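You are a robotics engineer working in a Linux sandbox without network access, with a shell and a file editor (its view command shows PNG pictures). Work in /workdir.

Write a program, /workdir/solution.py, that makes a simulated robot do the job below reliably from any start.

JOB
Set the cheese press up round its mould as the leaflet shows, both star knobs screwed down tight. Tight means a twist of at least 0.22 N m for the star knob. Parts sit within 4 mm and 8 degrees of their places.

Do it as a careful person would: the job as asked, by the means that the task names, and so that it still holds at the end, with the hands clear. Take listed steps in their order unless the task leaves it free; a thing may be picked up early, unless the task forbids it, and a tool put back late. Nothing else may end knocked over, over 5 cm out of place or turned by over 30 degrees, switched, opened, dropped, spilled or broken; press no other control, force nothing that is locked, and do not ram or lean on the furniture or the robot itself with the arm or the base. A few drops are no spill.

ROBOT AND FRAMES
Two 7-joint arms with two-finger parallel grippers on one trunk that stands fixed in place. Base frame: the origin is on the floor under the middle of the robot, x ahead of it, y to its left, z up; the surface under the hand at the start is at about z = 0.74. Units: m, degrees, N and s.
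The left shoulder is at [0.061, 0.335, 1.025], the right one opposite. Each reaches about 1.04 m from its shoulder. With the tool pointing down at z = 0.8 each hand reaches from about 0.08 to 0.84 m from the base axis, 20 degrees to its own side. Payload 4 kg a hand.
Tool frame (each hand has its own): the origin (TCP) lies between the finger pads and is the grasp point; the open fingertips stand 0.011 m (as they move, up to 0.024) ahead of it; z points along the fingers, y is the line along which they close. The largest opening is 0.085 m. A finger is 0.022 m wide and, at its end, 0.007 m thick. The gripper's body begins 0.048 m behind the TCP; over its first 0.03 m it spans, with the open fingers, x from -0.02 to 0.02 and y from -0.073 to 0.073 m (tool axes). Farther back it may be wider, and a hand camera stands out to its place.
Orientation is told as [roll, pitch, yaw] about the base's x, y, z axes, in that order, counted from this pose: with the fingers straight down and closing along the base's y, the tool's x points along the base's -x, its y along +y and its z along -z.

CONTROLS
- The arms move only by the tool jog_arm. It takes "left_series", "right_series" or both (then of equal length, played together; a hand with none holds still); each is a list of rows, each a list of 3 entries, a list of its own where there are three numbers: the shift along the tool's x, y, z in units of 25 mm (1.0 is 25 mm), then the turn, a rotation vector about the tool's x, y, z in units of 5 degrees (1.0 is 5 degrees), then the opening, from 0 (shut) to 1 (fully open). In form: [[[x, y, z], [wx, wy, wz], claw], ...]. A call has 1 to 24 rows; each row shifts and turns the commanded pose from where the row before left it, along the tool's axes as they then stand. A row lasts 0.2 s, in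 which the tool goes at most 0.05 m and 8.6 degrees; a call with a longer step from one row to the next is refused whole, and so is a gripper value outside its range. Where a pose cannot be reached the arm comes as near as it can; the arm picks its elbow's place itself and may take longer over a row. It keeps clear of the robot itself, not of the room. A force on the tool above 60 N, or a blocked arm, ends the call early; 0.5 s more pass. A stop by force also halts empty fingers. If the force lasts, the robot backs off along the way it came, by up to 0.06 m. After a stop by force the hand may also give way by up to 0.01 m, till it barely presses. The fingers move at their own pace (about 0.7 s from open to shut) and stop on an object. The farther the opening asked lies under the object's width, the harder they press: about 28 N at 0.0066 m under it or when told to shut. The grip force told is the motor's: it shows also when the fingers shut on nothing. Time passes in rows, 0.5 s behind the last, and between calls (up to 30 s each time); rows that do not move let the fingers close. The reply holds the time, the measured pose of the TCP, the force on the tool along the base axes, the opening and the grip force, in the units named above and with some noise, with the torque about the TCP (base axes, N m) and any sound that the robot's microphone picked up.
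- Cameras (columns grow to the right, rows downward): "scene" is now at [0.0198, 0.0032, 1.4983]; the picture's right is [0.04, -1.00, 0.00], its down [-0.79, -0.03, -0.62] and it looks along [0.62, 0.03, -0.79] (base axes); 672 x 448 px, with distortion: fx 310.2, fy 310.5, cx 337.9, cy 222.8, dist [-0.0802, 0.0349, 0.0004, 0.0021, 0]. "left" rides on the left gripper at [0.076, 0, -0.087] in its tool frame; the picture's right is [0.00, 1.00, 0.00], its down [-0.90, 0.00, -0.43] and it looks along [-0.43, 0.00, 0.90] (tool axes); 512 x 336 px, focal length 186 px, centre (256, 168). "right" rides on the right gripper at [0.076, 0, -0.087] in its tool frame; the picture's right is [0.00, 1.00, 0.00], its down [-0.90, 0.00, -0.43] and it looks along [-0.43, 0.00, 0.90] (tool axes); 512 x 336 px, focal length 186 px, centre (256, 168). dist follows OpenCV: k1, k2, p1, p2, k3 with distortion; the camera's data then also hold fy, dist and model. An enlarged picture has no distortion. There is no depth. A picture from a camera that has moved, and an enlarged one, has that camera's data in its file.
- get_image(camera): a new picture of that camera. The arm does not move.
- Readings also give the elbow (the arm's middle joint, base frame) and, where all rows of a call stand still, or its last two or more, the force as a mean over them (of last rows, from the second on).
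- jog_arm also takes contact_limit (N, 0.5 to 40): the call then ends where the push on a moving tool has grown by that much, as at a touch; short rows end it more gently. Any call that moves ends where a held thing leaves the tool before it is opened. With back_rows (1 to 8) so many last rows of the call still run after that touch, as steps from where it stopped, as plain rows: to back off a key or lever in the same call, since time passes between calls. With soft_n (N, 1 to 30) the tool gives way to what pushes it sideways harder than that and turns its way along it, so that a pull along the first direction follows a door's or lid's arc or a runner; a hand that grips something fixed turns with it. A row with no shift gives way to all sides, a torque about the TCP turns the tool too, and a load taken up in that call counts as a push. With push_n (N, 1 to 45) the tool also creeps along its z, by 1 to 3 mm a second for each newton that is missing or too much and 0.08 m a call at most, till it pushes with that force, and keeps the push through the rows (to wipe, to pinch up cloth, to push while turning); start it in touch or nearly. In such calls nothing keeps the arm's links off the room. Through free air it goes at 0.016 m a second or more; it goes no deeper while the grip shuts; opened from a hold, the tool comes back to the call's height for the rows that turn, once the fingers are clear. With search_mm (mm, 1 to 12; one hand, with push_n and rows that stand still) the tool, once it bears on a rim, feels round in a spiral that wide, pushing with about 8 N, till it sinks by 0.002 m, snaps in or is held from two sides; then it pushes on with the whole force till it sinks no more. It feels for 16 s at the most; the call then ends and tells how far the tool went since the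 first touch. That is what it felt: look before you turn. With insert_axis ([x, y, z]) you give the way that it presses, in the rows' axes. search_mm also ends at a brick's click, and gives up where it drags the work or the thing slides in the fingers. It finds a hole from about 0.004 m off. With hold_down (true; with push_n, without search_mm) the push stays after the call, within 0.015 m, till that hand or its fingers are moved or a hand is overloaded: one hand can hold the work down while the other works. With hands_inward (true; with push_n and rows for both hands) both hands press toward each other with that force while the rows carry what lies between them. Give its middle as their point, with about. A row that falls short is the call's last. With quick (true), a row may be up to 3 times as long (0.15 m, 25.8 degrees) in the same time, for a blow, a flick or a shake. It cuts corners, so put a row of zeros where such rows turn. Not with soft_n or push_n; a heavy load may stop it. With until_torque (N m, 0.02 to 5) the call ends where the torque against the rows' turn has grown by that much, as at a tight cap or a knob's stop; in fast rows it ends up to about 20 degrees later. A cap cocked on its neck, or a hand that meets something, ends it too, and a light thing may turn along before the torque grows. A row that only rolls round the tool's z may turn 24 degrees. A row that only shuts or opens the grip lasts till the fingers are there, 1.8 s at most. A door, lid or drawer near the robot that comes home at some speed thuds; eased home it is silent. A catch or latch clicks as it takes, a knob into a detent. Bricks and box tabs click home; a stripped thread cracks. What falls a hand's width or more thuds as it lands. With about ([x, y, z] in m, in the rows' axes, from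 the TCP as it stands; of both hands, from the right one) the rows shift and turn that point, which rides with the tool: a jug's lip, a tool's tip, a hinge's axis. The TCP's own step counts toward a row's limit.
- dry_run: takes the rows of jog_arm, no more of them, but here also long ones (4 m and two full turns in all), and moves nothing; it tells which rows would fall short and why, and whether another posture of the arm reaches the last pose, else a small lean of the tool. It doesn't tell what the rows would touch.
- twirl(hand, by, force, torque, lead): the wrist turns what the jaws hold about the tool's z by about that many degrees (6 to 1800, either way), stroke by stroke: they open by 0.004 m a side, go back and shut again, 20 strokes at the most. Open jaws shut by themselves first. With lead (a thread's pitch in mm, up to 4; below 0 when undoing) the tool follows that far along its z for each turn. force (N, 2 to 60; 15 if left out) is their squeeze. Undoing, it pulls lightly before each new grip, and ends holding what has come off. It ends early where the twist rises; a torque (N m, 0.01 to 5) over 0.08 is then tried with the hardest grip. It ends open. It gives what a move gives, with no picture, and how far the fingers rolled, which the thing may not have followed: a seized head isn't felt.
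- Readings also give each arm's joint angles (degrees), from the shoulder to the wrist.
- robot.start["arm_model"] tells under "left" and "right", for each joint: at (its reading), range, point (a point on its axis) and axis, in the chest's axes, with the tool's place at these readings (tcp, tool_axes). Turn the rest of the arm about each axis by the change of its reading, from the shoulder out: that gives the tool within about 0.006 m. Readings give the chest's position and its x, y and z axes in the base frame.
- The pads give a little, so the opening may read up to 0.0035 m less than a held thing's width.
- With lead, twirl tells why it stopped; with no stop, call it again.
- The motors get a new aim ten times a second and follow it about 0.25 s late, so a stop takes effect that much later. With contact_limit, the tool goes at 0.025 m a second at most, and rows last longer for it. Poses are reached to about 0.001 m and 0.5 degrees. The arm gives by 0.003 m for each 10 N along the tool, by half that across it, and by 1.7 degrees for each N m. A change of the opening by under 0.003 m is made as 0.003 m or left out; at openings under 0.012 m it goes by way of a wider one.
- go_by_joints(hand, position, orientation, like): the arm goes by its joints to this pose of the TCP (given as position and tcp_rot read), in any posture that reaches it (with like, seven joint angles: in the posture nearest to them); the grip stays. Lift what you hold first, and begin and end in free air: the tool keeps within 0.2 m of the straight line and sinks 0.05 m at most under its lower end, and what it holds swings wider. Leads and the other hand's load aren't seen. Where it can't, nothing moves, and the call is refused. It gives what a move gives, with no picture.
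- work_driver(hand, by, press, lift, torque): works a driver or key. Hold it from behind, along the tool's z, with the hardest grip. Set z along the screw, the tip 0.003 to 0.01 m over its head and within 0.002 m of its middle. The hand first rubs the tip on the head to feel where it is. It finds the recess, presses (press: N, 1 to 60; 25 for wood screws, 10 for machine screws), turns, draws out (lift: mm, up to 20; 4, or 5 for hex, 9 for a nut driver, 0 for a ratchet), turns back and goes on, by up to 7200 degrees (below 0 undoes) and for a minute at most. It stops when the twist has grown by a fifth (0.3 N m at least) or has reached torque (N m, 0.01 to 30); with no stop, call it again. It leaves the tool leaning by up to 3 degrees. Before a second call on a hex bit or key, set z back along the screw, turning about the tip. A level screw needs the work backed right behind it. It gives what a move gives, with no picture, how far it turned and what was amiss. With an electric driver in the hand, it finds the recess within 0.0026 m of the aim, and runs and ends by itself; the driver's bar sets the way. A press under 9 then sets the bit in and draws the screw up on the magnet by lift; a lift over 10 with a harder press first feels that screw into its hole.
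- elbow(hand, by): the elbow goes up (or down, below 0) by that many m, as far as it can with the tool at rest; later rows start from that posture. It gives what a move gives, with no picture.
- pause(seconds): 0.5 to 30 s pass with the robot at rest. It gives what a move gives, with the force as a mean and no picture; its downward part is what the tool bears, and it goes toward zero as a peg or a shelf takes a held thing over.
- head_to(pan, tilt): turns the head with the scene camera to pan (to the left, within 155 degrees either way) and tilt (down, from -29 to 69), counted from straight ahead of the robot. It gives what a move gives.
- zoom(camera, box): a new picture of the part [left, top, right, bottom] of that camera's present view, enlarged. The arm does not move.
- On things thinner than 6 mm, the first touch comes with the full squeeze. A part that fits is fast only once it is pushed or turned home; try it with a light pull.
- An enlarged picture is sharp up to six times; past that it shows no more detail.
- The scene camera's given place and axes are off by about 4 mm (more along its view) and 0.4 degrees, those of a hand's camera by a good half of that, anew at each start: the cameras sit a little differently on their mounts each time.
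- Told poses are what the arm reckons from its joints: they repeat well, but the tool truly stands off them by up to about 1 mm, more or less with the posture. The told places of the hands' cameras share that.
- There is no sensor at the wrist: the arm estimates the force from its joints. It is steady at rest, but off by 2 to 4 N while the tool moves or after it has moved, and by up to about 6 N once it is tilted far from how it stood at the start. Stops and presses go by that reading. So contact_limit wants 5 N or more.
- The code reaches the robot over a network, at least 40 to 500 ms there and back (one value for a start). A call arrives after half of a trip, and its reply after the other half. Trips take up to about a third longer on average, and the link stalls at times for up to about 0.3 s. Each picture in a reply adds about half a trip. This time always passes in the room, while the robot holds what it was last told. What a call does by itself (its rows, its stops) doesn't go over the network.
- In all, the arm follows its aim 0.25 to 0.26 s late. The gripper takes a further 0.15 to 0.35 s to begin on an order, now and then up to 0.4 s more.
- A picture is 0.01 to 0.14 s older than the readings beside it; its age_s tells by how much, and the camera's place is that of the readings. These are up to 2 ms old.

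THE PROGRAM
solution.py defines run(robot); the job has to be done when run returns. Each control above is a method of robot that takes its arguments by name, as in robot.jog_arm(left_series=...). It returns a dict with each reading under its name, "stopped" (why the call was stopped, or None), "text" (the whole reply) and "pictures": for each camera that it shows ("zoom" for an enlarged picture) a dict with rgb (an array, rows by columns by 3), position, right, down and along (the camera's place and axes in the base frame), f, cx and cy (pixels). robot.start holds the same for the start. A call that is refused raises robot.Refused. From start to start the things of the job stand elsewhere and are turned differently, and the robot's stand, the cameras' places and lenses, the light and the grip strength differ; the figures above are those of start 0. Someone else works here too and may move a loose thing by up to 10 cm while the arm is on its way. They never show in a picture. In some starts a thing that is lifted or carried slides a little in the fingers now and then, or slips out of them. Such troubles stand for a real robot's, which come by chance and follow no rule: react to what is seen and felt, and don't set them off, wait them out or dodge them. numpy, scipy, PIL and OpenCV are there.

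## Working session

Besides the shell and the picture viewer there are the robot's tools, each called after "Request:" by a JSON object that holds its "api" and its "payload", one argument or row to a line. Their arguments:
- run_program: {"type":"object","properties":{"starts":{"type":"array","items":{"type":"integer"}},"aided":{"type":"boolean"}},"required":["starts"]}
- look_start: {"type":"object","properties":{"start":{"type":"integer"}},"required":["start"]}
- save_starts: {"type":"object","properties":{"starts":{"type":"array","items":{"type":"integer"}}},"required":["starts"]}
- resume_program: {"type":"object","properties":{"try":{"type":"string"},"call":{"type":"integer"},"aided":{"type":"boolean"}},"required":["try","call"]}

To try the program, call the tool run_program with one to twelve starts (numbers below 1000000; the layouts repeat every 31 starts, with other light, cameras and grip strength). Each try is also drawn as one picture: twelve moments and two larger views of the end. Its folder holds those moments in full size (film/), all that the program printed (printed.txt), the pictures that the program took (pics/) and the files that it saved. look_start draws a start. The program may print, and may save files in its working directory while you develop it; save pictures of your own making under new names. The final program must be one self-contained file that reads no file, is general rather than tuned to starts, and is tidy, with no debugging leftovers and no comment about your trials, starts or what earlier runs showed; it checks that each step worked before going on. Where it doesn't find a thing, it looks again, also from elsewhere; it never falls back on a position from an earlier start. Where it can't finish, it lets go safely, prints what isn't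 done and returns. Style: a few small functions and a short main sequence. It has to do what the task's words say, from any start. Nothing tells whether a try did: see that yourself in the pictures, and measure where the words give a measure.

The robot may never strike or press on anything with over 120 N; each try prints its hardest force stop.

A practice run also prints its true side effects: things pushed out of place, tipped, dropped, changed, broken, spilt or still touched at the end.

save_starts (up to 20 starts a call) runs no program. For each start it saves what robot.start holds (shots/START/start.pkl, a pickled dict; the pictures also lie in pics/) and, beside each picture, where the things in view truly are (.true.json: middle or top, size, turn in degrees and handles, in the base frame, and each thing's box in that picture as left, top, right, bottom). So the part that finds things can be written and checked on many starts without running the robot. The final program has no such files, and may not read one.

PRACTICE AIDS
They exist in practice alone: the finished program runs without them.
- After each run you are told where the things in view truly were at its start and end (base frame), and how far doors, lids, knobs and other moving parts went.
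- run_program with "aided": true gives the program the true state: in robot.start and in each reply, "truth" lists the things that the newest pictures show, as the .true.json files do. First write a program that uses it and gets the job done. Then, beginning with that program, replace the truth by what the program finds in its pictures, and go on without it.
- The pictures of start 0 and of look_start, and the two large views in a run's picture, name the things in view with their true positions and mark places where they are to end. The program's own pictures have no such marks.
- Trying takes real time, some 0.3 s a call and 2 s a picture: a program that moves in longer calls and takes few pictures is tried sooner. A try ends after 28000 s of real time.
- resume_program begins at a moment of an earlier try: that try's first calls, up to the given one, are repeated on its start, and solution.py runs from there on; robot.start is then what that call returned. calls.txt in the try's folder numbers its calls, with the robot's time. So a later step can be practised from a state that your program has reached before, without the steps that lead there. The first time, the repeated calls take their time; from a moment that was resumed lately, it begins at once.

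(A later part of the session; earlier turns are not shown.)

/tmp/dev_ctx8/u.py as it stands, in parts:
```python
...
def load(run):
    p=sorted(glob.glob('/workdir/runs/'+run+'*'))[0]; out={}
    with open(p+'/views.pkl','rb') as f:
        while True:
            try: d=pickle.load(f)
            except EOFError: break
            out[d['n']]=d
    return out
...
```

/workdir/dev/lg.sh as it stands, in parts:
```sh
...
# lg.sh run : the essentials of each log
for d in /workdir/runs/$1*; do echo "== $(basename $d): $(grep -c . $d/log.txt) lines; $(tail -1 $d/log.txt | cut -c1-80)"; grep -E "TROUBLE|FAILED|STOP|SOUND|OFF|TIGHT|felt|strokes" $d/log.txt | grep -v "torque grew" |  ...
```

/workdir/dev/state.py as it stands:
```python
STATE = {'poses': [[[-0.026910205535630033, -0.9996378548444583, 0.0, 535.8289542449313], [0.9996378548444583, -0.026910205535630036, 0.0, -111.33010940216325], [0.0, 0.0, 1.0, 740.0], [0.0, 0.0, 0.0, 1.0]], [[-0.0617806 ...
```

Request:
{"api": "run_program", "payload": {
  "starts": [155,156,157,158,159,160,161,162,163,164,165,166]
}}

```text
start 155: the program ran to its end; ended at 1653 s after 601 calls; force stops 0; side effects: none; picture: runs/032_start155/film.png
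truly, at the start (base frame, m): cheese press base middle [0.635, -0.01, 0.834], turned -90.0 degrees; whey tray middle [0.466, 0.377, 0.76], turned -50.0 degrees; filled cheese mould middle [0.68, -0.195, 0.775], turned -90.0 degrees; blue follower disc middle [0.698, -0.375, 0.766], turned -165.0 degrees; pusher block middle [0.777, 0.307, 0.757], turned -40.0 degrees; pale pressure bar middle [0.533, -0.01, 0.765], turned -90.0 degrees; red gauge pin middle [0.59, -0.2, 0.782], turned -90.0 degrees; spring cup middle [0.481, 0.211, 0.755], turned -147.0 degrees; steel spring middle [0.598, 0.289, 0.765], turned 6.0 degrees; spring cup middle [0.471, -0.164, 0.755], turned 101.0 degrees; steel spring middle [0.629, -0.386, 0.765], turned -93.0 degrees; dark top bar middle [0.43, -0.087, 0.752], turned -95.0 degrees; star knob middle [0.575, 0.132, 0.759], turned 117.0 degrees; star knob middle [0.533, -0.411, 0.751], turned 110.0 degrees; grey parts board middle [0.595, -0.01, 0.752], turned -90.0 degrees
truly, at the end (base frame, m): cheese press base middle [0.635, -0.01, 0.834], turned -90.0 degrees; whey tray middle [0.635, -0.011, 0.781], turned 113.0 degrees; filled cheese mould middle [0.635, -0.012, 0.8], turned 101.0 degrees; blue follower disc middle [0.634, -0.012, 0.821], turned -55.0 degrees; pusher block middle [0.633, -0.012, 0.83], turned -61.0 degrees; pale pressure bar middle [0.635, -0.01, 0.854], turned -90.0 degrees; red gauge pin middle [0.59, -0.2, 0.782], turned -90.0 degrees; spring cup middle [0.636, 0.072, 0.866], turned 83.0 degrees; steel spring middle [0.643, 0.178, 0.761], turned 97.0 degrees; spring cup middle [0.636, -0.092, 0.866], turned -150.0 degrees; steel spring middle [0.629, -0.386, 0.765], turned -93.0 degrees; dark top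 bar middle [0.43, -0.087, 0.752], turned -95.0 degrees; star knob middle [0.575, 0.132, 0.759], turned 117.0 degrees; star knob middle [0.533, -0.411, 0.751], turned 110.0 degrees
Trying again: the tray slipped out.
Trying again: the spring slipped out.
Trying again: the spring is not where it was expected.
Trying again: the spring is not where it was expected.
Trying again: the spring is not where it was expected.
Trying again: the spring is no longer there.
Trying again: the spring is not where it was expected.
Trying again: the spring is not where it was expected.
Trying again: the spring is not where it was expected.
Trying again: the spring is not where it was expected.
Not done: the spring could not be put in its place. The knobs are not tight. Parts not in place: spring, spring, pin, dark bar, knob, knob.
real 3210.088325738907 cpu 617.339869279

start 156: the program ran to its end; ended at 972 s after 372 calls; force stops 0; side effects: none; picture: runs/032_start156/film.png
truly, at the start (base frame, m): cheese press base middle [0.599, -0.056, 0.834], turned 95.0 degrees; whey tray middle [0.615, 0.142, 0.76], turned -90.0 degrees; filled cheese mould middle [0.626, -0.228, 0.775], turned -90.0 degrees; blue follower disc middle [0.601, -0.441, 0.764], turned 100.0 degrees; pusher block middle [0.715, 0.217, 0.757], turned 54.0 degrees; pale pressure bar middle [0.478, -0.043, 0.765], turned -90.0 degrees; red gauge pin middle [0.536, -0.233, 0.782], turned -90.0 degrees; spring cup middle [0.611, 0.341, 0.755], turned -80.0 degrees; steel spring middle [0.462, 0.308, 0.765], turned -4.0 degrees; spring cup middle [0.402, -0.278, 0.755], turned 40.0 degrees; steel spring middle [0.672, -0.369, 0.765], turned 129.0 degrees; dark top bar middle [0.422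, 0.041, 0.762], turned -91.0 degrees; star knob middle [0.514, 0.256, 0.759], turned 116.0 degrees; star knob middle [0.459, -0.311, 0.759], turned -176.0 degrees; grey parts board middle [0.54, -0.043, 0.752], turned -90.0 degrees
truly, at the end (base frame, m): cheese press base middle [0.599, -0.056, 0.834], turned 95.0 degrees; whey tray middle [0.6, -0.055, 0.781], turned -136.0 degrees; filled cheese mould middle [0.6, -0.056, 0.8], turned -51.0 degrees; blue follower disc middle [0.601, -0.441, 0.764], turned 100.0 degrees; pusher block middle [0.715, 0.217, 0.757], turned 54.0 degrees; pale pressure bar middle [0.478, -0.043, 0.765], turned -90.0 degrees; red gauge pin middle [0.536, -0.233, 0.782], turned -90.0 degrees; spring cup middle [0.611, 0.341, 0.755], turned -80.0 degrees; steel spring middle [0.462, 0.308, 0.765], turned -4.0 degrees; spring cup middle [0.402, -0.278, 0.755], turned 40.0 degrees; steel spring middle [0.672, -0.369, 0.765], turned 129.0 degrees; dark top bar middle [0.422, 0.041, 0.762], turned -91.0 degrees; star knob middle [0.514, 0.256, 0.759], turned 116.0 degrees; star knob middle [0.459, -0.311, 0.759], turned -176.0 degrees
Trying again: the mould slipped out.
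Trying again: the mould is not where it was expected.
Trying again: the mould is not where it was expected.
Trying again: the mould is not where it was expected.
Trying again: the mould is not where it was expected.
Trying again: the mould is not where it was expected.
Trying again: the mould is not where it was expected.
Trying again: the mould is not where it was expected.
Trying again: the mould is not where it was expected.
Not done: the mould could not be put in its place. The knobs are not tight. Parts not in place: mould, follower, pusher block, pale bar, spring cup, spring cup, spring, spring, pin, dark bar, knob, knob.
real 2532.0205175876617 cpu 468.174738199

start 157: the program ran to its end; ended at 2503 s after 952 calls; force stops 0; side effects: none; picture: runs/032_start157/film.png
truly, at the start (base frame, m): cheese press base middle [0.619, -0.031, 0.834], turned -92.0 degrees; whey tray middle [0.659, 0.153, 0.76], turned -92.0 degrees; filled cheese mould middle [0.679, -0.186, 0.775], turned -93.0 degrees; blue follower disc middle [0.622, -0.296, 0.766], turned -116.0 degrees; pusher block middle [0.793, 0.233, 0.757], turned 137.0 degrees; pale pressure bar middle [0.517, -0.028, 0.765], turned -92.0 degrees; red gauge pin middle [0.568, -0.219, 0.782], turned -92.0 degrees; spring cup middle [0.432, -0.161, 0.755], turned 30.0 degrees; steel spring middle [0.58, 0.171, 0.765], turned -79.0 degrees; spring cup middle [0.594, -0.183, 0.755], turned 166.0 degrees; steel spring middle [0.519, -0.336, 0.765], turned -75.0 degrees; dark top bar middle [0.42, 0.054, 0.751], turned 88.0 degrees; star knob middle [0.583, 0.32, 0.759], turned -84.0 degrees; star knob middle [0.527, -0.396, 0.759], turned 32.0 degrees; grey parts board middle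 [0.579, -0.03, 0.752], turned -92.0 degrees
truly, at the end (base frame, m): cheese press base middle [0.612, -0.036, 0.834], turned -97.0 degrees; whey tray middle [0.612, -0.036, 0.781], turned -44.0 degrees; filled cheese mould middle [0.613, -0.036, 0.799], turned 120.0 degrees; blue follower disc middle [0.613, -0.035, 0.82], turned 173.0 degrees; pusher block middle [0.612, -0.035, 0.829], turned 28.0 degrees; pale pressure bar middle [0.612, -0.035, 0.853], turned -98.0 degrees; red gauge pin middle [0.612, -0.035, 0.881], turned 31.0 degrees; spring cup middle [0.624, 0.046, 0.865], turned -71.0 degrees; steel spring middle [0.623, 0.046, 0.879], turned 152.0 degrees; spring cup middle [0.602, -0.117, 0.865], turned 33.0 degrees; steel spring middle [0.603, -0.117, 0.879], turned -98.0 degrees; dark top bar middle [0.613, -0.036, 0.9], turned -97.0 degrees; star knob middle [0.623, 0.046, 0.915], turned 14.0 degrees; star knob middle [0.602, -0.117, 0.915], turned 86.0 degrees
Trying again: the tray is no longer there.
Trying again: the spring cup slipped out.
Trying again: the pin slipped out.
Trying again: the dark bar slipped out.
The press is set up and both knobs are tight.
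real 5508.903289794922 cpu 600.696095103

start 158: the program ran to its end; ended at 950 s after 491 calls; force stops 0; side effects: press follower on the floor; picture: runs/032_start158/film.png
truly, at the start (base frame, m): cheese press base middle [0.567, 0.049, 0.834], turned -89.0 degrees; whey tray middle [0.404, 0.287, 0.76], turned -91.0 degrees; filled cheese mould middle [0.722, -0.245, 0.765], turned -127.0 degrees; blue follower disc middle [0.58, -0.232, 0.766], turned -13.0 degrees; pusher block middle [0.64, 0.431, 0.767], turned -59.0 degrees; pale pressure bar middle [0.465, 0.047, 0.765], turned -89.0 degrees; red gauge pin middle [0.524, -0.142, 0.782], turned -89.0 degrees; spring cup middle [0.429, 0.42, 0.755], turned -97.0 degrees; steel spring middle [0.475, 0.396, 0.765], turned 5.0 degrees; spring cup middle [0.464, -0.16, 0.755], turned 15.0 degrees; steel spring middle [0.584, -0.373, 0.751], turned -175.0 degrees; dark top bar middle [0.382, -0.049, 0.756], turned -85.0 degrees; star knob middle [0.569, 0.424, 0.759], turned -59.0 degrees; star knob middle [0.519, -0.333, 0.759], turned 55.0 degrees; grey parts board middle [0.527, 0.048, 0.752], turned -89.0 degrees; cheese press leaflet middle [0.824, 0.068, 0.873], turned -90.0 degrees
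truly, at the end (base frame, m): cheese press base middle [0.567, 0.049, 0.834], turned -89.0 degrees; whey tray middle [0.566, 0.049, 0.781], turned -1.0 degrees; filled cheese mould middle [0.566, 0.049, 0.8], turned -83.0 degrees; blue follower disc middle [0.527, 0.215, 0.016], turned 171.0 degrees; pusher block middle [0.64, 0.431, 0.767], turned -59.0 degrees; pale pressure bar middle [0.465, 0.047, 0.765], turned -89.0 degrees; red gauge pin middle [0.524, -0.142, 0.782], turned -89.0 degrees; spring cup middle [0.429, 0.42, 0.755], turned -97.0 degrees; steel spring middle [0.475, 0.396, 0.765], turned 5.0 degrees; spring cup middle [0.464, -0.16, 0.755], turned 15.0 degrees; steel spring middle [0.584, -0.373, 0.751], turned -175.0 degrees; dark top bar middle [0.363, -0.051, 0.751], turned -89.0 degrees; star knob middle [0.569, 0.424, 0.759], turned -59.0 degrees; star knob middle [0.519, -0.333, 0.759], turned 55.0 degrees
Trying again: the tray slipped out.
Trying again: the follower slipped out.
Trying again: the follower is not to be seen.
Trying again: the follower is not to be seen.
Trying again: the follower is not to be seen.
Trying again: the follower is not to be seen.
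Trying again: the follower is not to be seen.
Trying again: the follower is not to be seen.
Trying again: the follower is not to be seen.
Trying again: the follower is not to be seen.
Not done: the follower could not be put in its place. The knobs are not tight. Parts not in place: follower, pusher block, pale bar, spring cup, spring cup, spring, spring, pin, dark bar, knob, knob.
real 2395.0956304073334 cpu 420.624793436

start 159: the program ran to its end; ended at 1068 s after 379 calls; force stops 0; side effects: none; picture: runs/032_start159/film.png
truly, at the start (base frame, m): cheese press base middle [0.679, 0.054, 0.834], turned -90.0 degrees; whey tray middle [0.681, 0.251, 0.76], turned 20.0 degrees; filled cheese mould middle [0.723, -0.132, 0.775], turned -90.0 degrees; blue follower disc middle [0.507, -0.27, 0.766], turned -4.0 degrees; pusher block middle [0.801, 0.35, 0.764], turned 9.0 degrees; pale pressure bar middle [0.577, 0.054, 0.765], turned -90.0 degrees; red gauge pin middle [0.633, -0.136, 0.782], turned -90.0 degrees; spring cup middle [0.486, 0.249, 0.753], turned -54.0 degrees; steel spring middle [0.573, 0.273, 0.765], turned -15.0 degrees; spring cup middle [0.594, -0.124, 0.755], turned 36.0 degrees; steel spring middle [0.543, -0.201, 0.765], turned 27.0 degrees; dark top bar middle [0.524, 0.055, 0.764], turned -90.0 degrees; star knob middle [0.48, 0.298, 0.751], turned 86.0 degrees; star knob middle [0.588, -0.314, 0.759], turned 143.0 degrees; grey parts board middle [0.639, 0.054, 0.752], turned -90.0 degrees
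truly, at the end (base frame, m): cheese press base middle [0.679, 0.054, 0.834], turned -91.0 degrees; whey tray middle [0.679, 0.055, 0.781], turned 44.0 degrees; filled cheese mould middle [0.679, 0.056, 0.8], turned -18.0 degrees; blue follower disc middle [0.507, -0.27, 0.766], turned -4.0 degrees; pusher block middle [0.801, 0.35, 0.764], turned 9.0 degrees; pale pressure bar middle [0.577, 0.054, 0.765], turned -90.0 degrees; red gauge pin middle [0.633, -0.136, 0.782], turned -90.0 degrees; spring cup middle [0.486, 0.249, 0.753], turned -54.0 degrees; steel spring middle [0.573, 0.273, 0.765], turned -15.0 degrees; spring cup middle [0.594, -0.124, 0.755], turned 36.0 degrees; steel spring middle [0.543, -0.201, 0.765], turned 27.0 degrees; dark top bar middle [0.524, 0.055, 0.764], turned -90.0 degrees; star knob middle [0.48, 0.298, 0.751], turned 86.0 degrees; star knob middle [0.588, -0.314, 0.759], turned 143.0 degrees
Trying again: the mould slipped out.
Trying again: the mould is not where it was expected.
Trying again: the mould is not where it was expected.
Trying again: the mould is not where it was expected.
Trying again: the mould is not where it was expected.
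Trying again: the mould is not where it was expected.
Trying again: the mould is not where it was expected.
Trying again: the mould is not where it was expected.
Trying again: the mould is not where it was expected.
Not done: the mould could not be put in its place. The knobs are not tight. Parts not in place: mould, follower, pusher block, pale bar, spring cup, spring cup, spring, spring, pin, dark bar, knob, knob.
real 2607.603069782257 cpu 470.870367603

start 160: the program ran to its end; ended at 1261 s after 557 calls; force stops 0; side effects: press follower on the floor; picture: runs/032_start160/film.png
truly, at the start (base frame, m): cheese press base middle [0.735, 0.07, 0.834], turned -90.0 degrees; whey tray middle [0.77, 0.255, 0.76], turned -90.0 degrees; filled cheese mould middle [0.78, -0.115, 0.775], turned -90.0 degrees; blue follower disc middle [0.712, -0.24, 0.766], turned -10.0 degrees; pusher block middle [0.771, 0.423, 0.767], turned 141.0 degrees; pale pressure bar middle [0.633, 0.069, 0.765], turned -90.0 degrees; red gauge pin middle [0.69, -0.121, 0.782], turned -90.0 degrees; spring cup middle [0.687, 0.301, 0.755], turned -64.0 degrees; steel spring middle [0.661, 0.405, 0.765], turned -17.0 degrees; spring cup middle [0.653, -0.134, 0.755], turned 47.0 degrees; steel spring middle [0.785, -0.282, 0.765], turned -103.0 degrees; dark top bar middle [0.58, 0.069, 0.764], turned -90.0 degrees; star knob middle [0.582, 0.33, 0.759], turned -131.0 degrees; star knob middle [0.688, -0.331, 0.751], turned 128.0 degrees; grey parts board middle [0.695, 0.069, 0.752], turned -90.0 degrees
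truly, at the end (base frame, m): cheese press base middle [0.735, 0.07, 0.834], turned -90.0 degrees; whey tray middle [0.735, 0.069, 0.781], turned -84.0 degrees; filled cheese mould middle [0.735, 0.069, 0.8], turned -65.0 degrees; blue follower disc middle [0.192, -0.38, 0.016], turned -75.0 degrees; pusher block middle [0.771, 0.423, 0.767], turned 141.0 degrees; pale pressure bar middle [0.632, 0.069, 0.765], turned -91.0 degrees; red gauge pin middle [0.69, -0.121, 0.782], turned -90.0 degrees; spring cup middle [0.687, 0.301, 0.755], turned -64.0 degrees; steel spring middle [0.661, 0.405, 0.765], turned -17.0 degrees; spring cup middle [0.653, -0.134, 0.755], turned 47.0 degrees; steel spring middle [0.785, -0.282, 0.765], turned -103.0 degrees; dark top bar middle [0.58, 0.069, 0.764], turned -90.0 degrees; star knob middle [0.582, 0.33, 0.759], turned -131.0 degrees; star knob middle [0.688, -0.331, 0.751], turned 128.0 degrees
Trying again: the follower slipped out.
Trying again: the follower is not where it was expected.
Trying again: the follower is not where it was expected.
Trying again: the follower is not where it was expected.
Trying again: the follower is not where it was expected.
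Trying again: the follower is not where it was expected.
Trying again: the follower is not where it was expected.
Trying again: the follower is not where it was expected.
Trying again: the follower is not where it was expected.
Not done: the follower could not be put in its place. The knobs are not tight. Parts not in place: follower, pusher block, pale bar, spring cup, spring cup, spring, spring, pin, dark bar, knob, knob.
real 2589.773315668106 cpu 405.478920708

start 161: the program ran to its end; ended at 2599 s after 1005 calls; force stops 0; side effects: none; picture: runs/032_start161/film.png
truly, at the start (base frame, m): cheese press base middle [0.687, -0.048, 0.834], turned 87.0 degrees; whey tray middle [0.67, 0.125, 0.76], turned -90.0 degrees; filled cheese mould middle [0.76, -0.366, 0.772], turned 165.0 degrees; blue follower disc middle [0.514, -0.447, 0.766], turned 61.0 degrees; pusher block middle [0.788, 0.196, 0.757], turned -41.0 degrees; pale pressure bar middle [0.533, -0.06, 0.765], turned -90.0 degrees; red gauge pin middle [0.59, -0.25, 0.782], turned -90.0 degrees; spring cup middle [0.439, 0.166, 0.752], turned 102.0 degrees; steel spring middle [0.57, 0.137, 0.765], turned -111.0 degrees; spring cup middle [0.439, -0.272, 0.752], turned -129.0 degrees; steel spring middle [0.601, -0.315, 0.765], turned 18.0 degrees; dark top bar middle [0.423, -0.001, 0.746], turned -89.0 degrees; star knob middle [0.492, 0.2, 0.759], turned 22.0 degrees; star knob middle [0.68, -0.297, 0.759], turned 87.0 degrees; grey parts board middle [0.595, -0.06, 0.752], turned -90.0 degrees
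truly, at the end (base frame, m): cheese press base middle [0.654, -0.027, 0.834], turned 82.0 degrees; whey tray middle [0.654, -0.028, 0.781], turned -33.0 degrees; filled cheese mould middle [0.654, -0.028, 0.799], turned -177.0 degrees; blue follower disc middle [0.654, -0.028, 0.82], turned 42.0 degrees; pusher block middle [0.654, -0.028, 0.829], turned -59.0 degrees; pale pressure bar middle [0.655, -0.027, 0.853], turned -98.0 degrees; red gauge pin middle [0.654, -0.027, 0.881], turned 158.0 degrees; spring cup middle [0.665, 0.054, 0.865], turned -131.0 degrees; steel spring middle [0.666, 0.054, 0.879], turned -100.0 degrees; spring cup middle [0.643, -0.108, 0.865], turned -42.0 degrees; steel spring middle [0.643, -0.108, 0.879], turned -13.0 degrees; dark top bar middle [0.654, -0.026, 0.9], turned 82.0 degrees; star knob middle [0.665, 0.055, 0.915], turned 179.0 degrees; star knob middle [0.643, -0.108, 0.916], turned 22.0 degrees
Trying again: the follower slipped out.
Trying again: the pin slipped out.
Trying again: the knob slipped out.
The press is set up and both knobs are tight.
real 5543.136039972305 cpu 621.874325571

start 162: the program ran to its end; ended at 902 s after 356 calls; force stops 0; side effects: none; picture: runs/032_start162/film.png
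truly, at the start (base frame, m): cheese press base middle [0.585, -0.01, 0.834], turned -90.0 degrees; whey tray middle [0.62, 0.175, 0.76], turned -90.0 degrees; filled cheese mould middle [0.622, -0.185, 0.775], turned 88.0 degrees; blue follower disc middle [0.483, -0.411, 0.763], turned 92.0 degrees; pusher block middle [0.656, 0.32, 0.767], turned 28.0 degrees; pale pressure bar middle [0.483, -0.01, 0.765], turned -90.0 degrees; red gauge pin middle [0.54, -0.2, 0.782], turned -90.0 degrees; spring cup middle [0.416, 0.362, 0.755], turned -92.0 degrees; steel spring middle [0.523, 0.216, 0.765], turned 170.0 degrees; spring cup middle [0.54, -0.161, 0.755], turned 130.0 degrees; steel spring middle [0.588, -0.367, 0.765], turned 47.0 degrees; dark top bar middle [0.404, -0.116, 0.756], turned 110.0 degrees; star knob middle [0.581, 0.37, 0.759], turned -56.0 degrees; star knob middle [0.424, -0.288, 0.759], turned 77.0 degrees; grey parts board middle [0.545, -0.01, 0.752], turned -90.0 degrees; cheese press leaflet middle [0.819, -0.101, 0.873], turned -91.0 degrees
truly, at the end (base frame, m): cheese press base middle [0.585, -0.01, 0.834], turned -90.0 degrees; whey tray middle [0.591, 0.014, 0.786], turned -122.0 degrees; filled cheese mould middle [0.622, -0.185, 0.775], turned 88.0 degrees; blue follower disc middle [0.483, -0.411, 0.763], turned 92.0 degrees; pusher block middle [0.656, 0.32, 0.767], turned 29.0 degrees; pale pressure bar middle [0.483, -0.01, 0.765], turned -90.0 degrees; red gauge pin middle [0.54, -0.2, 0.782], turned -90.0 degrees; spring cup middle [0.416, 0.362, 0.755], turned -92.0 degrees; steel spring middle [0.523, 0.216, 0.765], turned 170.0 degrees; spring cup middle [0.54, -0.161, 0.755], turned 130.0 degrees; steel spring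 middle [0.588, -0.367, 0.765], turned 47.0 degrees; dark top bar middle [0.404, -0.116, 0.756], turned 110.0 degrees; star knob middle [0.581, 0.37, 0.759], turned -55.0 degrees; star knob middle [0.424, -0.288, 0.759], turned 77.0 degrees
Trying again: the tray slipped out.
Trying again: the tray is not where it was expected.
Trying again: the tray is not where it was expected.
Trying again: the tray is not where it was expected.
Trying again: the tray is not where it was expected.
Trying again: the tray is not where it was expected.
Trying again: the tray is not where it was expected.
Trying again: the tray is not where it was expected.
Trying again: the tray is not where it was expected.
Not done: the tray could not be put in its place. The knobs are not tight. Parts not in place: tray, mould, follower, pusher block, pale bar, spring cup, spring cup, spring, spring, pin, dark bar, knob, knob.
real 2413.5877075195312 cpu 468.830901706

start 163: the program ran to its end; ended at 2080 s after 898 calls; force stops 0; side effects: none; picture: runs/032_start163/film.png
truly, at the start (base frame, m): cheese press base middle [0.627, 0.031, 0.834], turned -88.0 degrees; whey tray middle [0.579, 0.363, 0.76], turned 176.0 degrees; filled cheese mould middle [0.677, -0.152, 0.775], turned -88.0 degrees; blue follower disc middle [0.577, -0.351, 0.766], turned 37.0 degrees; pusher block middle [0.788, 0.296, 0.757], turned 88.0 degrees; pale pressure bar middle [0.525, 0.028, 0.765], turned -88.0 degrees; red gauge pin middle [0.587, -0.16, 0.782], turned -88.0 degrees; spring cup middle [0.495, 0.299, 0.755], turned -1.0 degrees; steel spring middle [0.483, -0.003, 0.765], turned 124.0 degrees; spring cup middle [0.545, -0.135, 0.755], turned -148.0 degrees;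 steel spring middle [0.731, -0.3, 0.765], turned 76.0 degrees; dark top bar middle [0.416, -0.066, 0.746], turned -86.0 degrees; star knob middle [0.553, 0.225, 0.759], turned -157.0 degrees; star knob middle [0.578, -0.26, 0.759], turned -179.0 degrees; grey parts board middle [0.587, 0.03, 0.752], turned -88.0 degrees
truly, at the end (base frame, m): cheese press base middle [0.619, 0.035, 0.834], turned -91.0 degrees; whey tray middle [0.618, 0.035, 0.781], turned 152.0 degrees; filled cheese mould middle [0.618, 0.034, 0.799], turned 104.0 degrees; blue follower disc middle [0.618, 0.034, 0.82], turned -46.0 degrees; pusher block middle [0.618, 0.034, 0.829], turned 122.0 degrees; pale pressure bar middle [0.619, 0.035, 0.853], turned -91.0 degrees; red gauge pin middle [0.619, 0.036, 0.881], turned 6.0 degrees; spring cup middle [0.621, 0.117, 0.865], turned -134.0 degrees; steel spring middle [0.622, 0.117, 0.879], turned 71.0 degrees; spring cup middle [0.618, -0.047, 0.865], turned 143.0 degrees; steel spring middle [0.619, -0.047, 0.879], turned -70.0 degrees; dark top bar middle [0.619, 0.035, 0.9], turned 89.0 degrees; star knob middle [0.62, 0.117, 0.915], turned -57.0 degrees; star knob middle [0.618, -0.047, 0.916], turned -43.0 degrees
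Trying again: the tray slipped out.
Trying again: the follower slipped out.
The press is set up and both knobs are tight.
real 4871.09396147728 cpu 562.119145945

start 164: the program ran to its end; ended at 2465 s after 901 calls; force stops 0; side effects: none; picture: runs/032_start164/film.png
truly, at the start (base frame, m): cheese press base middle [0.652, 0.051, 0.834], turned 94.0 degrees; whey tray middle [0.658, 0.233, 0.76], turned -89.0 degrees; filled cheese mould middle [0.78, -0.24, 0.765], turned -10.0 degrees; blue follower disc middle [0.542, -0.322, 0.766], turned 112.0 degrees; pusher block middle [0.783, 0.378, 0.757], turned -33.0 degrees; pale pressure bar middle [0.547, 0.116, 0.763], turned -90.0 degrees; red gauge pin middle [0.584, -0.143, 0.782], turned -89.0 degrees; spring cup middle [0.502, -0.089, 0.755], turned 167.0 degrees; steel spring middle [0.607, 0.426, 0.765], turned -42.0 degrees; spring cup middle [0.449, -0.205, 0.755], turned 92.0 degrees; steel spring middle [0.573, -0.23, 0.765], turned -53.0 degrees; dark top bar middle [0.427, -0.04, 0.752], turned 91.0 degrees; star knob middle [0.56, 0.337, 0.759], turned 141.0 degrees; star knob middle [0.624, -0.354, 0.751], turned -30.0 degrees; grey parts board middle [0.586, 0.047, 0.752], turned -89.0 degrees; cheese press leaflet middle [0.855, 0.044, 0.873], turned -90.0 degrees
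truly, at the end (base frame, m): cheese press base middle [0.63, 0.061, 0.834], turned 72.0 degrees; whey tray middle [0.629, 0.061, 0.781], turned -56.0 degrees; filled cheese mould middle [0.63, 0.061, 0.799], turned -4.0 degrees; blue follower disc middle [0.631, 0.061, 0.82], turned 47.0 degrees; pusher block middle [0.63, 0.062, 0.829], turned -67.0 degrees; pale pressure bar middle [0.63, 0.061, 0.853], turned -108.0 degrees; red gauge pin middle [0.629, 0.061, 0.881], turned 33.0 degrees; spring cup middle [0.655, 0.139, 0.865], turned 115.0 degrees; steel spring middle [0.655, 0.14, 0.879], turned 68.0 degrees; spring cup middle [0.606, -0.017, 0.865], turned 25.0 degrees; steel spring middle [0.607, -0.016, 0.879], turned 119.0 degrees; dark top bar middle [0.631, 0.061, 0.9], turned -107.0 degrees; star knob middle [0.655, 0.139, 0.915], turned 44.0 degrees; star knob middle [0.605, -0.017, 0.916], turned -46.0 degrees
Trying again: the follower slipped out.
Trying again: the pusher block slipped out.
Trying again: the left arm was stopped on its way.
Trying again: the spring cup is not where it was expected.
Trying again: the spring cup is not where it was expected.
The press is set up and both knobs are tight.
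real 5421.254777908325 cpu 616.090107732

start 165: the program ran to its end; ended at 1358 s after 463 calls; force stops 0; side effects: none; picture: runs/032_start165/film.png
truly, at the start (base frame, m): cheese press base middle [0.585, -0.11, 0.834], turned -90.0 degrees; whey tray middle [0.62, 0.075, 0.76], turned -90.0 degrees; filled cheese mould middle [0.63, -0.295, 0.775], turned -90.0 degrees; blue follower disc middle [0.601, -0.399, 0.766], turned -26.0 degrees; pusher block middle [0.644, 0.269, 0.767], turned -75.0 degrees; pale pressure bar middle [0.483, -0.11, 0.765], turned -90.0 degrees; red gauge pin middle [0.54, -0.3, 0.782], turned -90.0 degrees; spring cup middle [0.541, -0.259, 0.755], turned 173.0 degrees; steel spring middle [0.489, 0.12, 0.765], turned 50.0 degrees; spring cup middle [0.407, -0.26, 0.755], turned 15.0 degrees; steel spring middle [0.64, -0.478, 0.765], turned 56.0 degrees; dark top bar middle [0.43, -0.11, 0.764], turned -90.0 degrees; star knob middle [0.423, 0.129, 0.759], turned -174.0 degrees; star knob middle [0.549, -0.48, 0.759], turned 46.0 degrees; grey parts board middle [0.545, -0.11, 0.752], turned -90.0 degrees; cheese press leaflet middle [0.823, -0.132, 0.873], turned -88.0 degrees
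truly, at the end (base frame, m): cheese press base middle [0.579, -0.106, 0.834], turned -93.0 degrees; whey tray middle [0.578, -0.105, 0.781], turned -3.0 degrees; filled cheese mould middle [0.577, -0.104, 0.8], turned -43.0 degrees; blue follower disc middle [0.578, -0.105, 0.821], turned 72.0 degrees; pusher block middle [0.577, -0.105, 0.83], turned -78.0 degrees; pale pressure bar middle [0.51, -0.11, 0.764], turned -93.0 degrees; red gauge pin middle [0.54, -0.3, 0.782], turned -90.0 degrees; spring cup middle [0.541, -0.259, 0.755], turned 173.0 degrees; steel spring middle [0.489, 0.12, 0.765], turned 50.0 degrees; spring cup middle [0.407, -0.26, 0.755], turned 15.0 degrees; steel spring middle [0.64, -0.478, 0.765], turned 56.0 degrees; dark top bar middle [0.43, -0.11, 0.764], turned -90.0 degrees; star knob middle [0.423, 0.129, 0.759], turned -174.0 degrees; star knob middle [0.549, -0.48, 0.759], turned 46.0 degrees
Trying again: the follower is not where it was expected.
Trying again: the pale bar slipped out.
Trying again: the right arm was stopped on its way.
Trying again: no way was found to take the pale bar.
Trying again: the pale bar is not where it was expected.
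Trying again: the pale bar is not where it was expected.
Trying again: the pale bar is not where it was expected.
Trying again: the pale bar is not where it was expected.
Trying again: the pale bar is not where it was expected.
Trying again: no way was found to take the pale bar.
Not done: the pale bar could not be put in its place. The knobs are not tight. Parts not in place: pale bar, spring cup, spring cup, spring, spring, pin, dark bar, knob, knob.
real 2892.586100101471 cpu 547.817800909

start 166: the program ran to its end; ended at 3793 s after 1722 calls; force stops 0; side effects: none; picture: runs/032_start166/film.png
truly, at the start (base frame, m): cheese press base middle [0.735, 0.09, 0.834], turned -90.0 degrees; whey tray middle [0.77, 0.275, 0.76], turned -90.0 degrees; filled cheese mould middle [0.804, -0.11, 0.775], turned -67.0 degrees; blue follower disc middle [0.601, -0.219, 0.766], turned 23.0 degrees; pusher block middle [0.879, 0.389, 0.757], turned 39.0 degrees; pale pressure bar middle [0.633, 0.09, 0.765], turned -90.0 degrees; red gauge pin middle [0.69, -0.1, 0.782], turned -90.0 degrees; spring cup middle [0.537, 0.285, 0.751], turned 142.0 degrees; steel spring middle [0.663, 0.275, 0.765], turned 71.0 degrees; spring cup middle [0.537, -0.141, 0.751], turned -51.0 degrees; steel spring middle [0.583, -0.142, 0.765], turned -137.0 degrees; dark top bar middle [0.51, 0.121, 0.746], turned -86.0 degrees; star knob middle [0.691, 0.45, 0.759], turned 14.0 degrees; star knob middle [0.757, -0.298, 0.759], turned -48.0 degrees; grey parts board middle [0.695, 0.09, 0.752], turned -90.0 degrees
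truly, at the end (base frame, m): cheese press base middle [0.715, 0.111, 0.834], turned -92.0 degrees; whey tray middle [0.716, 0.111, 0.781], turned -75.0 degrees; filled cheese mould middle [0.717, 0.111, 0.799], turned 50.0 degrees; blue follower disc middle [0.717, 0.111, 0.82], turned 103.0 degrees; pusher block middle [0.717, 0.11, 0.829], turned 138.0 degrees; pale pressure bar middle [0.715, 0.111, 0.853], turned -93.0 degrees; red gauge pin middle [0.715, 0.111, 0.881], turned 103.0 degrees; spring cup middle [0.718, 0.194, 0.865], turned -55.0 degrees; steel spring middle [0.718, 0.194, 0.879], turned 151.0 degrees; spring cup middle [0.712, 0.03, 0.865], turned -131.0 degrees; steel spring middle [0.712, 0.03, 0.879], turned 175.0 degrees; dark top bar middle [0.716, 0.112, 0.9], turned -92.0 degrees; star knob middle [0.718, 0.193, 0.915], turned -129.0 degrees; star knob middle [0.712, 0.029, 0.915], turned 50.0 degrees
Trying again: the mould slipped out.
Trying again: the mould slipped out.
Trying again: the mould has shifted in the fingers.
Trying again: the mould slipped out.
Trying again: the pusher block slipped out.
Trying again: the spring slipped out.
Trying again: the pin slipped out.
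Trying again: the pin does not go in.
Trying again: the knob does not tighten.
The press is set up and both knobs are tight.
real 7966.46018075943 cpu 1023.849762891
```

```bash
cd /workdir; grep -h "loosen" runs/032*/log.txt | cut -d']' -f2- | sed 's/np.float64//g' | cut -c1-170; echo; for d in runs/032*; do echo "${d: -3} $(grep -h 'forced drop' $d/log.txt | sed -E 's/.*forced drop//; s/  +/ /g' | tr '\n' ';')"; done; echo; for d in runs/02[6-9]* runs/031*; do [ -f $d/log.txt ] && grep -E "grip |left the tool|slipped" $d/log.txt | grep -B2 "slipped" | grep -v "^--" | sed -E 's/^\[([0-9]+) r[0-9]+ c[0-9]+\] +/\1 /; s/  +/ /g; s/jog_arm stopped in//; s/the held thing[^[]*//; s/\] \[.*/]/' | tr '\n' '|' | sed "s/slipped out|/\n/g" | sed "s/^/${d: -7} /" | cut -c1-150; done
```

```text
 TIGHT loosen [4, 2, -11, -4, -1, -10, -3, -12, -16, -6, -4, -9, -5, -9, -10, 2, -3, -5, -6, 0] (-0.27 -26.06)
 TIGHT loosen [11, 0, 6, 3, -3, 3, 3, 11, 1, 2, 0, 0, 4, 2, 7, 9, 2, -3, -5, -8] (0.12 -27.54)
 TIGHT loosen [-23, -26, -9, -20, -19, -25, -22, -10, -19, -12, -10, -3, -16, -19, -6, -14, -21, -30, -12, -28] (-0.15 -27.66)
 TIGHT loosen [-4, -2, 3, 3, -7, -9, -16, -9, -11, -15, -14, -12, -5, -11, -14, -22, -11, -22, -24, -15] (0.64 -26.38)
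 TIGHT loosen [2, -5, -1, 1, 4, -20, -18, -5, -7, -15, -1, -10, -21, -11, -15, 0, -8, -19, 6, -8] (0.00 -25.75)
 TIGHT loosen [3, 8, 6, 11, 9, -7, -4, 6, 2, 4, 12, 7, 6, -1, 3, -9, -13, -7, 0, 2] (0.10 -25.95)
 TIGHT loosen [-12, -2, -12, -19, -19, -15, -16, -7, -21, -18, -14, -8, -5, -2, 2, 1, 2, 9, 5, 0] (-0.03 -22.74)
 TIGHT loosen [-4, -12, -11, -11, -6, -6, -7, -10, -10, -7, -9, -8, -14, -6, -12, -8, -9, -8, -7, -15] (-0.09 -29.56)
 TIGHT loosen [-38, -36, -37, -37, -36, -42, -35, -31, -19, -36, -30, -30, -30, -24, -25, -18, -15, -6, -9, -20] (-0.12 -26.77)
 TIGHT loosen [-23, -20, -26, -26, -26, -15, -13, -11, -12, -31, -29, -19, -19, -14, -19, -25, -13, -26, -20, -30] (-0.11 -19.01)

155  tray [520.3 394.5 914.4]; spring [614.9 173.6 915.8];
156  mould [602.3 -78.9 990.3];
157  spring cup [ 437.2 -150.4 878.2]; pin [ 589.9 -145.8 1013.3]; dark bar [486.1 18. 917.4];
158  tray [430. 335.2 956.6]; follower [561.5 -33.4 986.9];
159  mould [681.2 38.9 992.5];
160  follower [706.7 -14.8 988.2];
161  follower [ 549.7 -353. 987.7]; pin [ 596.2 -233.4 894.9]; knob [606.7 100.5 946.6];
162  tray [626. 52.4 978.3];
163  tray [580.2 419.7 936.4]; follower [ 579. -304.6 985.9];
164  follower [ 541.2 -320.4 877.6]; pusher block [780.7 379.3 893.7];
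165  pale bar [ 516.7 -111.8 888. ];
166  mould [771.3 -21.4 968.7]; spring [683.6 237.6 907.1]; pin [688.2 -98.4 941.3];

start31 296 grip pusher block 39.50 [-0.3 -0.7 1.1]|302 STOP left  row 12 (left hand): [746.1 240.8 988.7]|302 TROUBLE the pusher block 
start33 462 grip spring 21.60 [-0.3 1.4 -1.5]|465 STOP left  row 7 (left hand): [593.2 123.2 914.8]|465 TROUBLE the spring 
start42 154 grip mould 68.80 [0.8 0.5 1.1]|161 STOP right  row 20 (right hand): [780. -49.4 968.4]|161 TROUBLE the mould 
start96 860 grip knob 34.00 [ 1.8 -0.6 1. ]|864 STOP right  row 11 (right hand): [ 540.7 -200.3 907.6]|864 TROUBLE the knob 
start96 1156 grip knob 34.00 [ 1.1 -0.3 -0.9]|1161 STOP right  row 12 (right hand): [ 552.5 -154.1 901.3]|1161 TROUBLE the knob 
start96 1363 grip knob 33.20 [ 0.7 -0.7 2.6]|1375 STOP right  row 12 (right hand): [ 556.5 -146. 874. ]|1375 TROUBLE the knob 
tart129 235 grip follower 19.60 [1.5 1.4 0.4]|240 STOP right  row 11 (right hand): [ 711.2 -204.8 988.6]|240 TROUBLE the follower 
tart129 1113 grip knob 33.10 [0.7 1.1 2.3]|1117 STOP right  row 12 (right hand): [ 700.1 -176.7 917. ]|1117 TROUBLE the knob 
tart130 776 grip spring 21.60 [-2. 3.6 2.3]|779 STOP left  row 6 (left hand): [588.1 121.8 878.3]|779 TROUBLE the spring 
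tart131 981 grip knob 34.00 [-0.6 -1.3 -1.5]|985 STOP left  row 13 (left hand): [587.2 158.4 945.5]|985 TROUBLE the knob 
tart132 805 grip spring 21.70 [0.4 1. 0.8]|808 STOP right  row 7 (right hand): [ 714.8 -257.6 875.7]|808 TROUBLE the spring 
```

```bash
cd /workdir; cat dev/st.sh; tail -5 runs/031_start128/calls.txt | cut -c1-200; wc -l runs/031_start128/states.txt; grep -n "TIGHT" runs/031_start128/log.txt; grep -nE "^ *7[5-9][0-9]|^ *80" runs/031_start128/calls.txt | cut -c1-110 | tail -32; python3 -c "
import json;print(json.load(open('/workdir/shots/0/pics/000_scene.true.json')))" 2>/dev/null | cut -c1-1500; ls runs/031_start128 | grep -v "^v"
```

```text
#!/bin/bash
# st.sh run line : write dev/state.py with that saved state
f=$(ls -d /workdir/runs/$1*|head -1)/states.txt
echo "STATE = $(sed -n ${2}p $f)" > /workdir/dev/state.py
python3 -c "exec(open('/workdir/dev/state.py').read()); print('$f',STATE.get('tag'),'call',STATE.get('call'),'sim',STATE['sim'])"
796 2069.3 s jog_arm
797 2071.6 s jog_arm
798 2077.4 s jog_arm
799 2079.6 s jog_arm
800 2080.9 s jog_arm
14 runs/031_start128/states.txt
366:[1795 r3859 c395] TIGHT 0 89.06
423:[1998 r4390 c427] TIGHT 1 171.58
444:[2069 r4527 c436] TIGHT 2 1.28
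769:769 2021.6 s jog_arm
770:770 2022.8 s elbow
771:771 2024.1 s jog_arm
772:772 2026.5 s jog_arm
773:773 2028.6 s jog_arm
774:774 2030.7 s jog_arm
775:775 2031.2 s zoom
776:776 2033.1 s zoom
777:777 2034.9 s elbow
778:778 2036.2 s jog_arm
779:779 2038.3 s jog_arm
780:780 2040.0 s jog_arm
781:781 2042.3 s jog_arm
782:782 2042.7 s zoom
783:783 2044.6 s zoom
784:784 2046.5 s jog_arm
785:785 2048.8 s jog_arm
786:786 2050.8 s jog_arm
787:787 2053.0 s jog_arm
788:788 2053.4 s zoom
789:789 2055.1 s zoom
790:790 2056.9 s jog_arm
791:791 2059.2 s jog_arm
792:792 2061.3 s jog_arm
793:793 2063.8 s jog_arm
794:794 2064.2 s zoom
795:795 2066.0 s zoom
796:796 2069.3 s jog_arm
797:797 2071.6 s jog_arm
798:798 2077.4 s jog_arm
799:799 2079.6 s jog_arm
800:800 2080.9 s jog_arm
{'time_s': 0.0, 'things': [{'name': 'cheese press base', 'centre': [0.635, -0.01, 0.834], 'size': [0.21, 0.124, 0.168], 'yaw': -90.0, 'tilt': 0, 'foot_top_z': [0.75, 0.918], 'box': [313, 174, 384, 231]}, {'name': 'whey tray', 'centre': [0.466, 0.377, 0.76], 'size': [0.104, 0.104, 0.02], 'yaw': -50.0, 'tilt': 0, 'foot_top_z': [0.75, 0.77], 'box': [191, 238, 228, 271]}, {'name': 'filled cheese mould', 'centre': [0.68, -0.195, 0.775], 'size': [0.07, 0.07, 0.05], 'yaw': -90.0, 'tilt': 0, 'foot_top_z': [0.75, 0.8], 'box': [396, 187, 421, 214]}, {'name': 'blue follower disc', 'centre': [0.698, -0.375, 0.766], 'size': [0.062, 0.062, 0.032], 'yaw': -165.0, 'tilt': 0, 'foot_top_z': [0.75, 0.782], 'box': [452, 195, 472, 211]}, {'name': 'pusher block', 'centre': [0.777, 0.307, 0.757], 'size': [0.04, 0.04, 0.034], 'yaw': -40.0, 'tilt': 0, 'foot_top_z': [0.74, 0.774], 'box': [250, 171, 264, 187]}, {'name': 'pale pressure bar', 'centre': [0.533, -0.01, 0.765], 'size': [0.204, 0.028, 0.014], 'yaw': -90.0, 'tilt': 0, 'foot_top_z':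 [0.758, 0.772], 'box': [312, 233, 384, 246]}, {'name': 'red gauge pin', 'centre': [0.59, -0.2, 0.782], 'size': [0.008, 0.008, 0.064], 'yaw': -90.0, 'tilt': 0, 'foot_top_z': [0.75, 0.814], 'box': [411, 214, 417, 227]}, {'name': 'spring cup', 'centre': [0.481, 0.211, 0.755], 'size': [0.028, 0.028, 0.01], 'yaw': -147.0, 'tilt': 0, 'foot_top_z': [0.75, 0.76], 'box': [264, 249, 274, 259]}, {'name': 'steel spring', 'centre': [0.598, 0.289, 0.765], 'size': [0.022, 0.022, 
calls.txt
film
film.png
holds.txt
joints.txt
log.txt
pics
printed.txt
solution.py
states.txt
```

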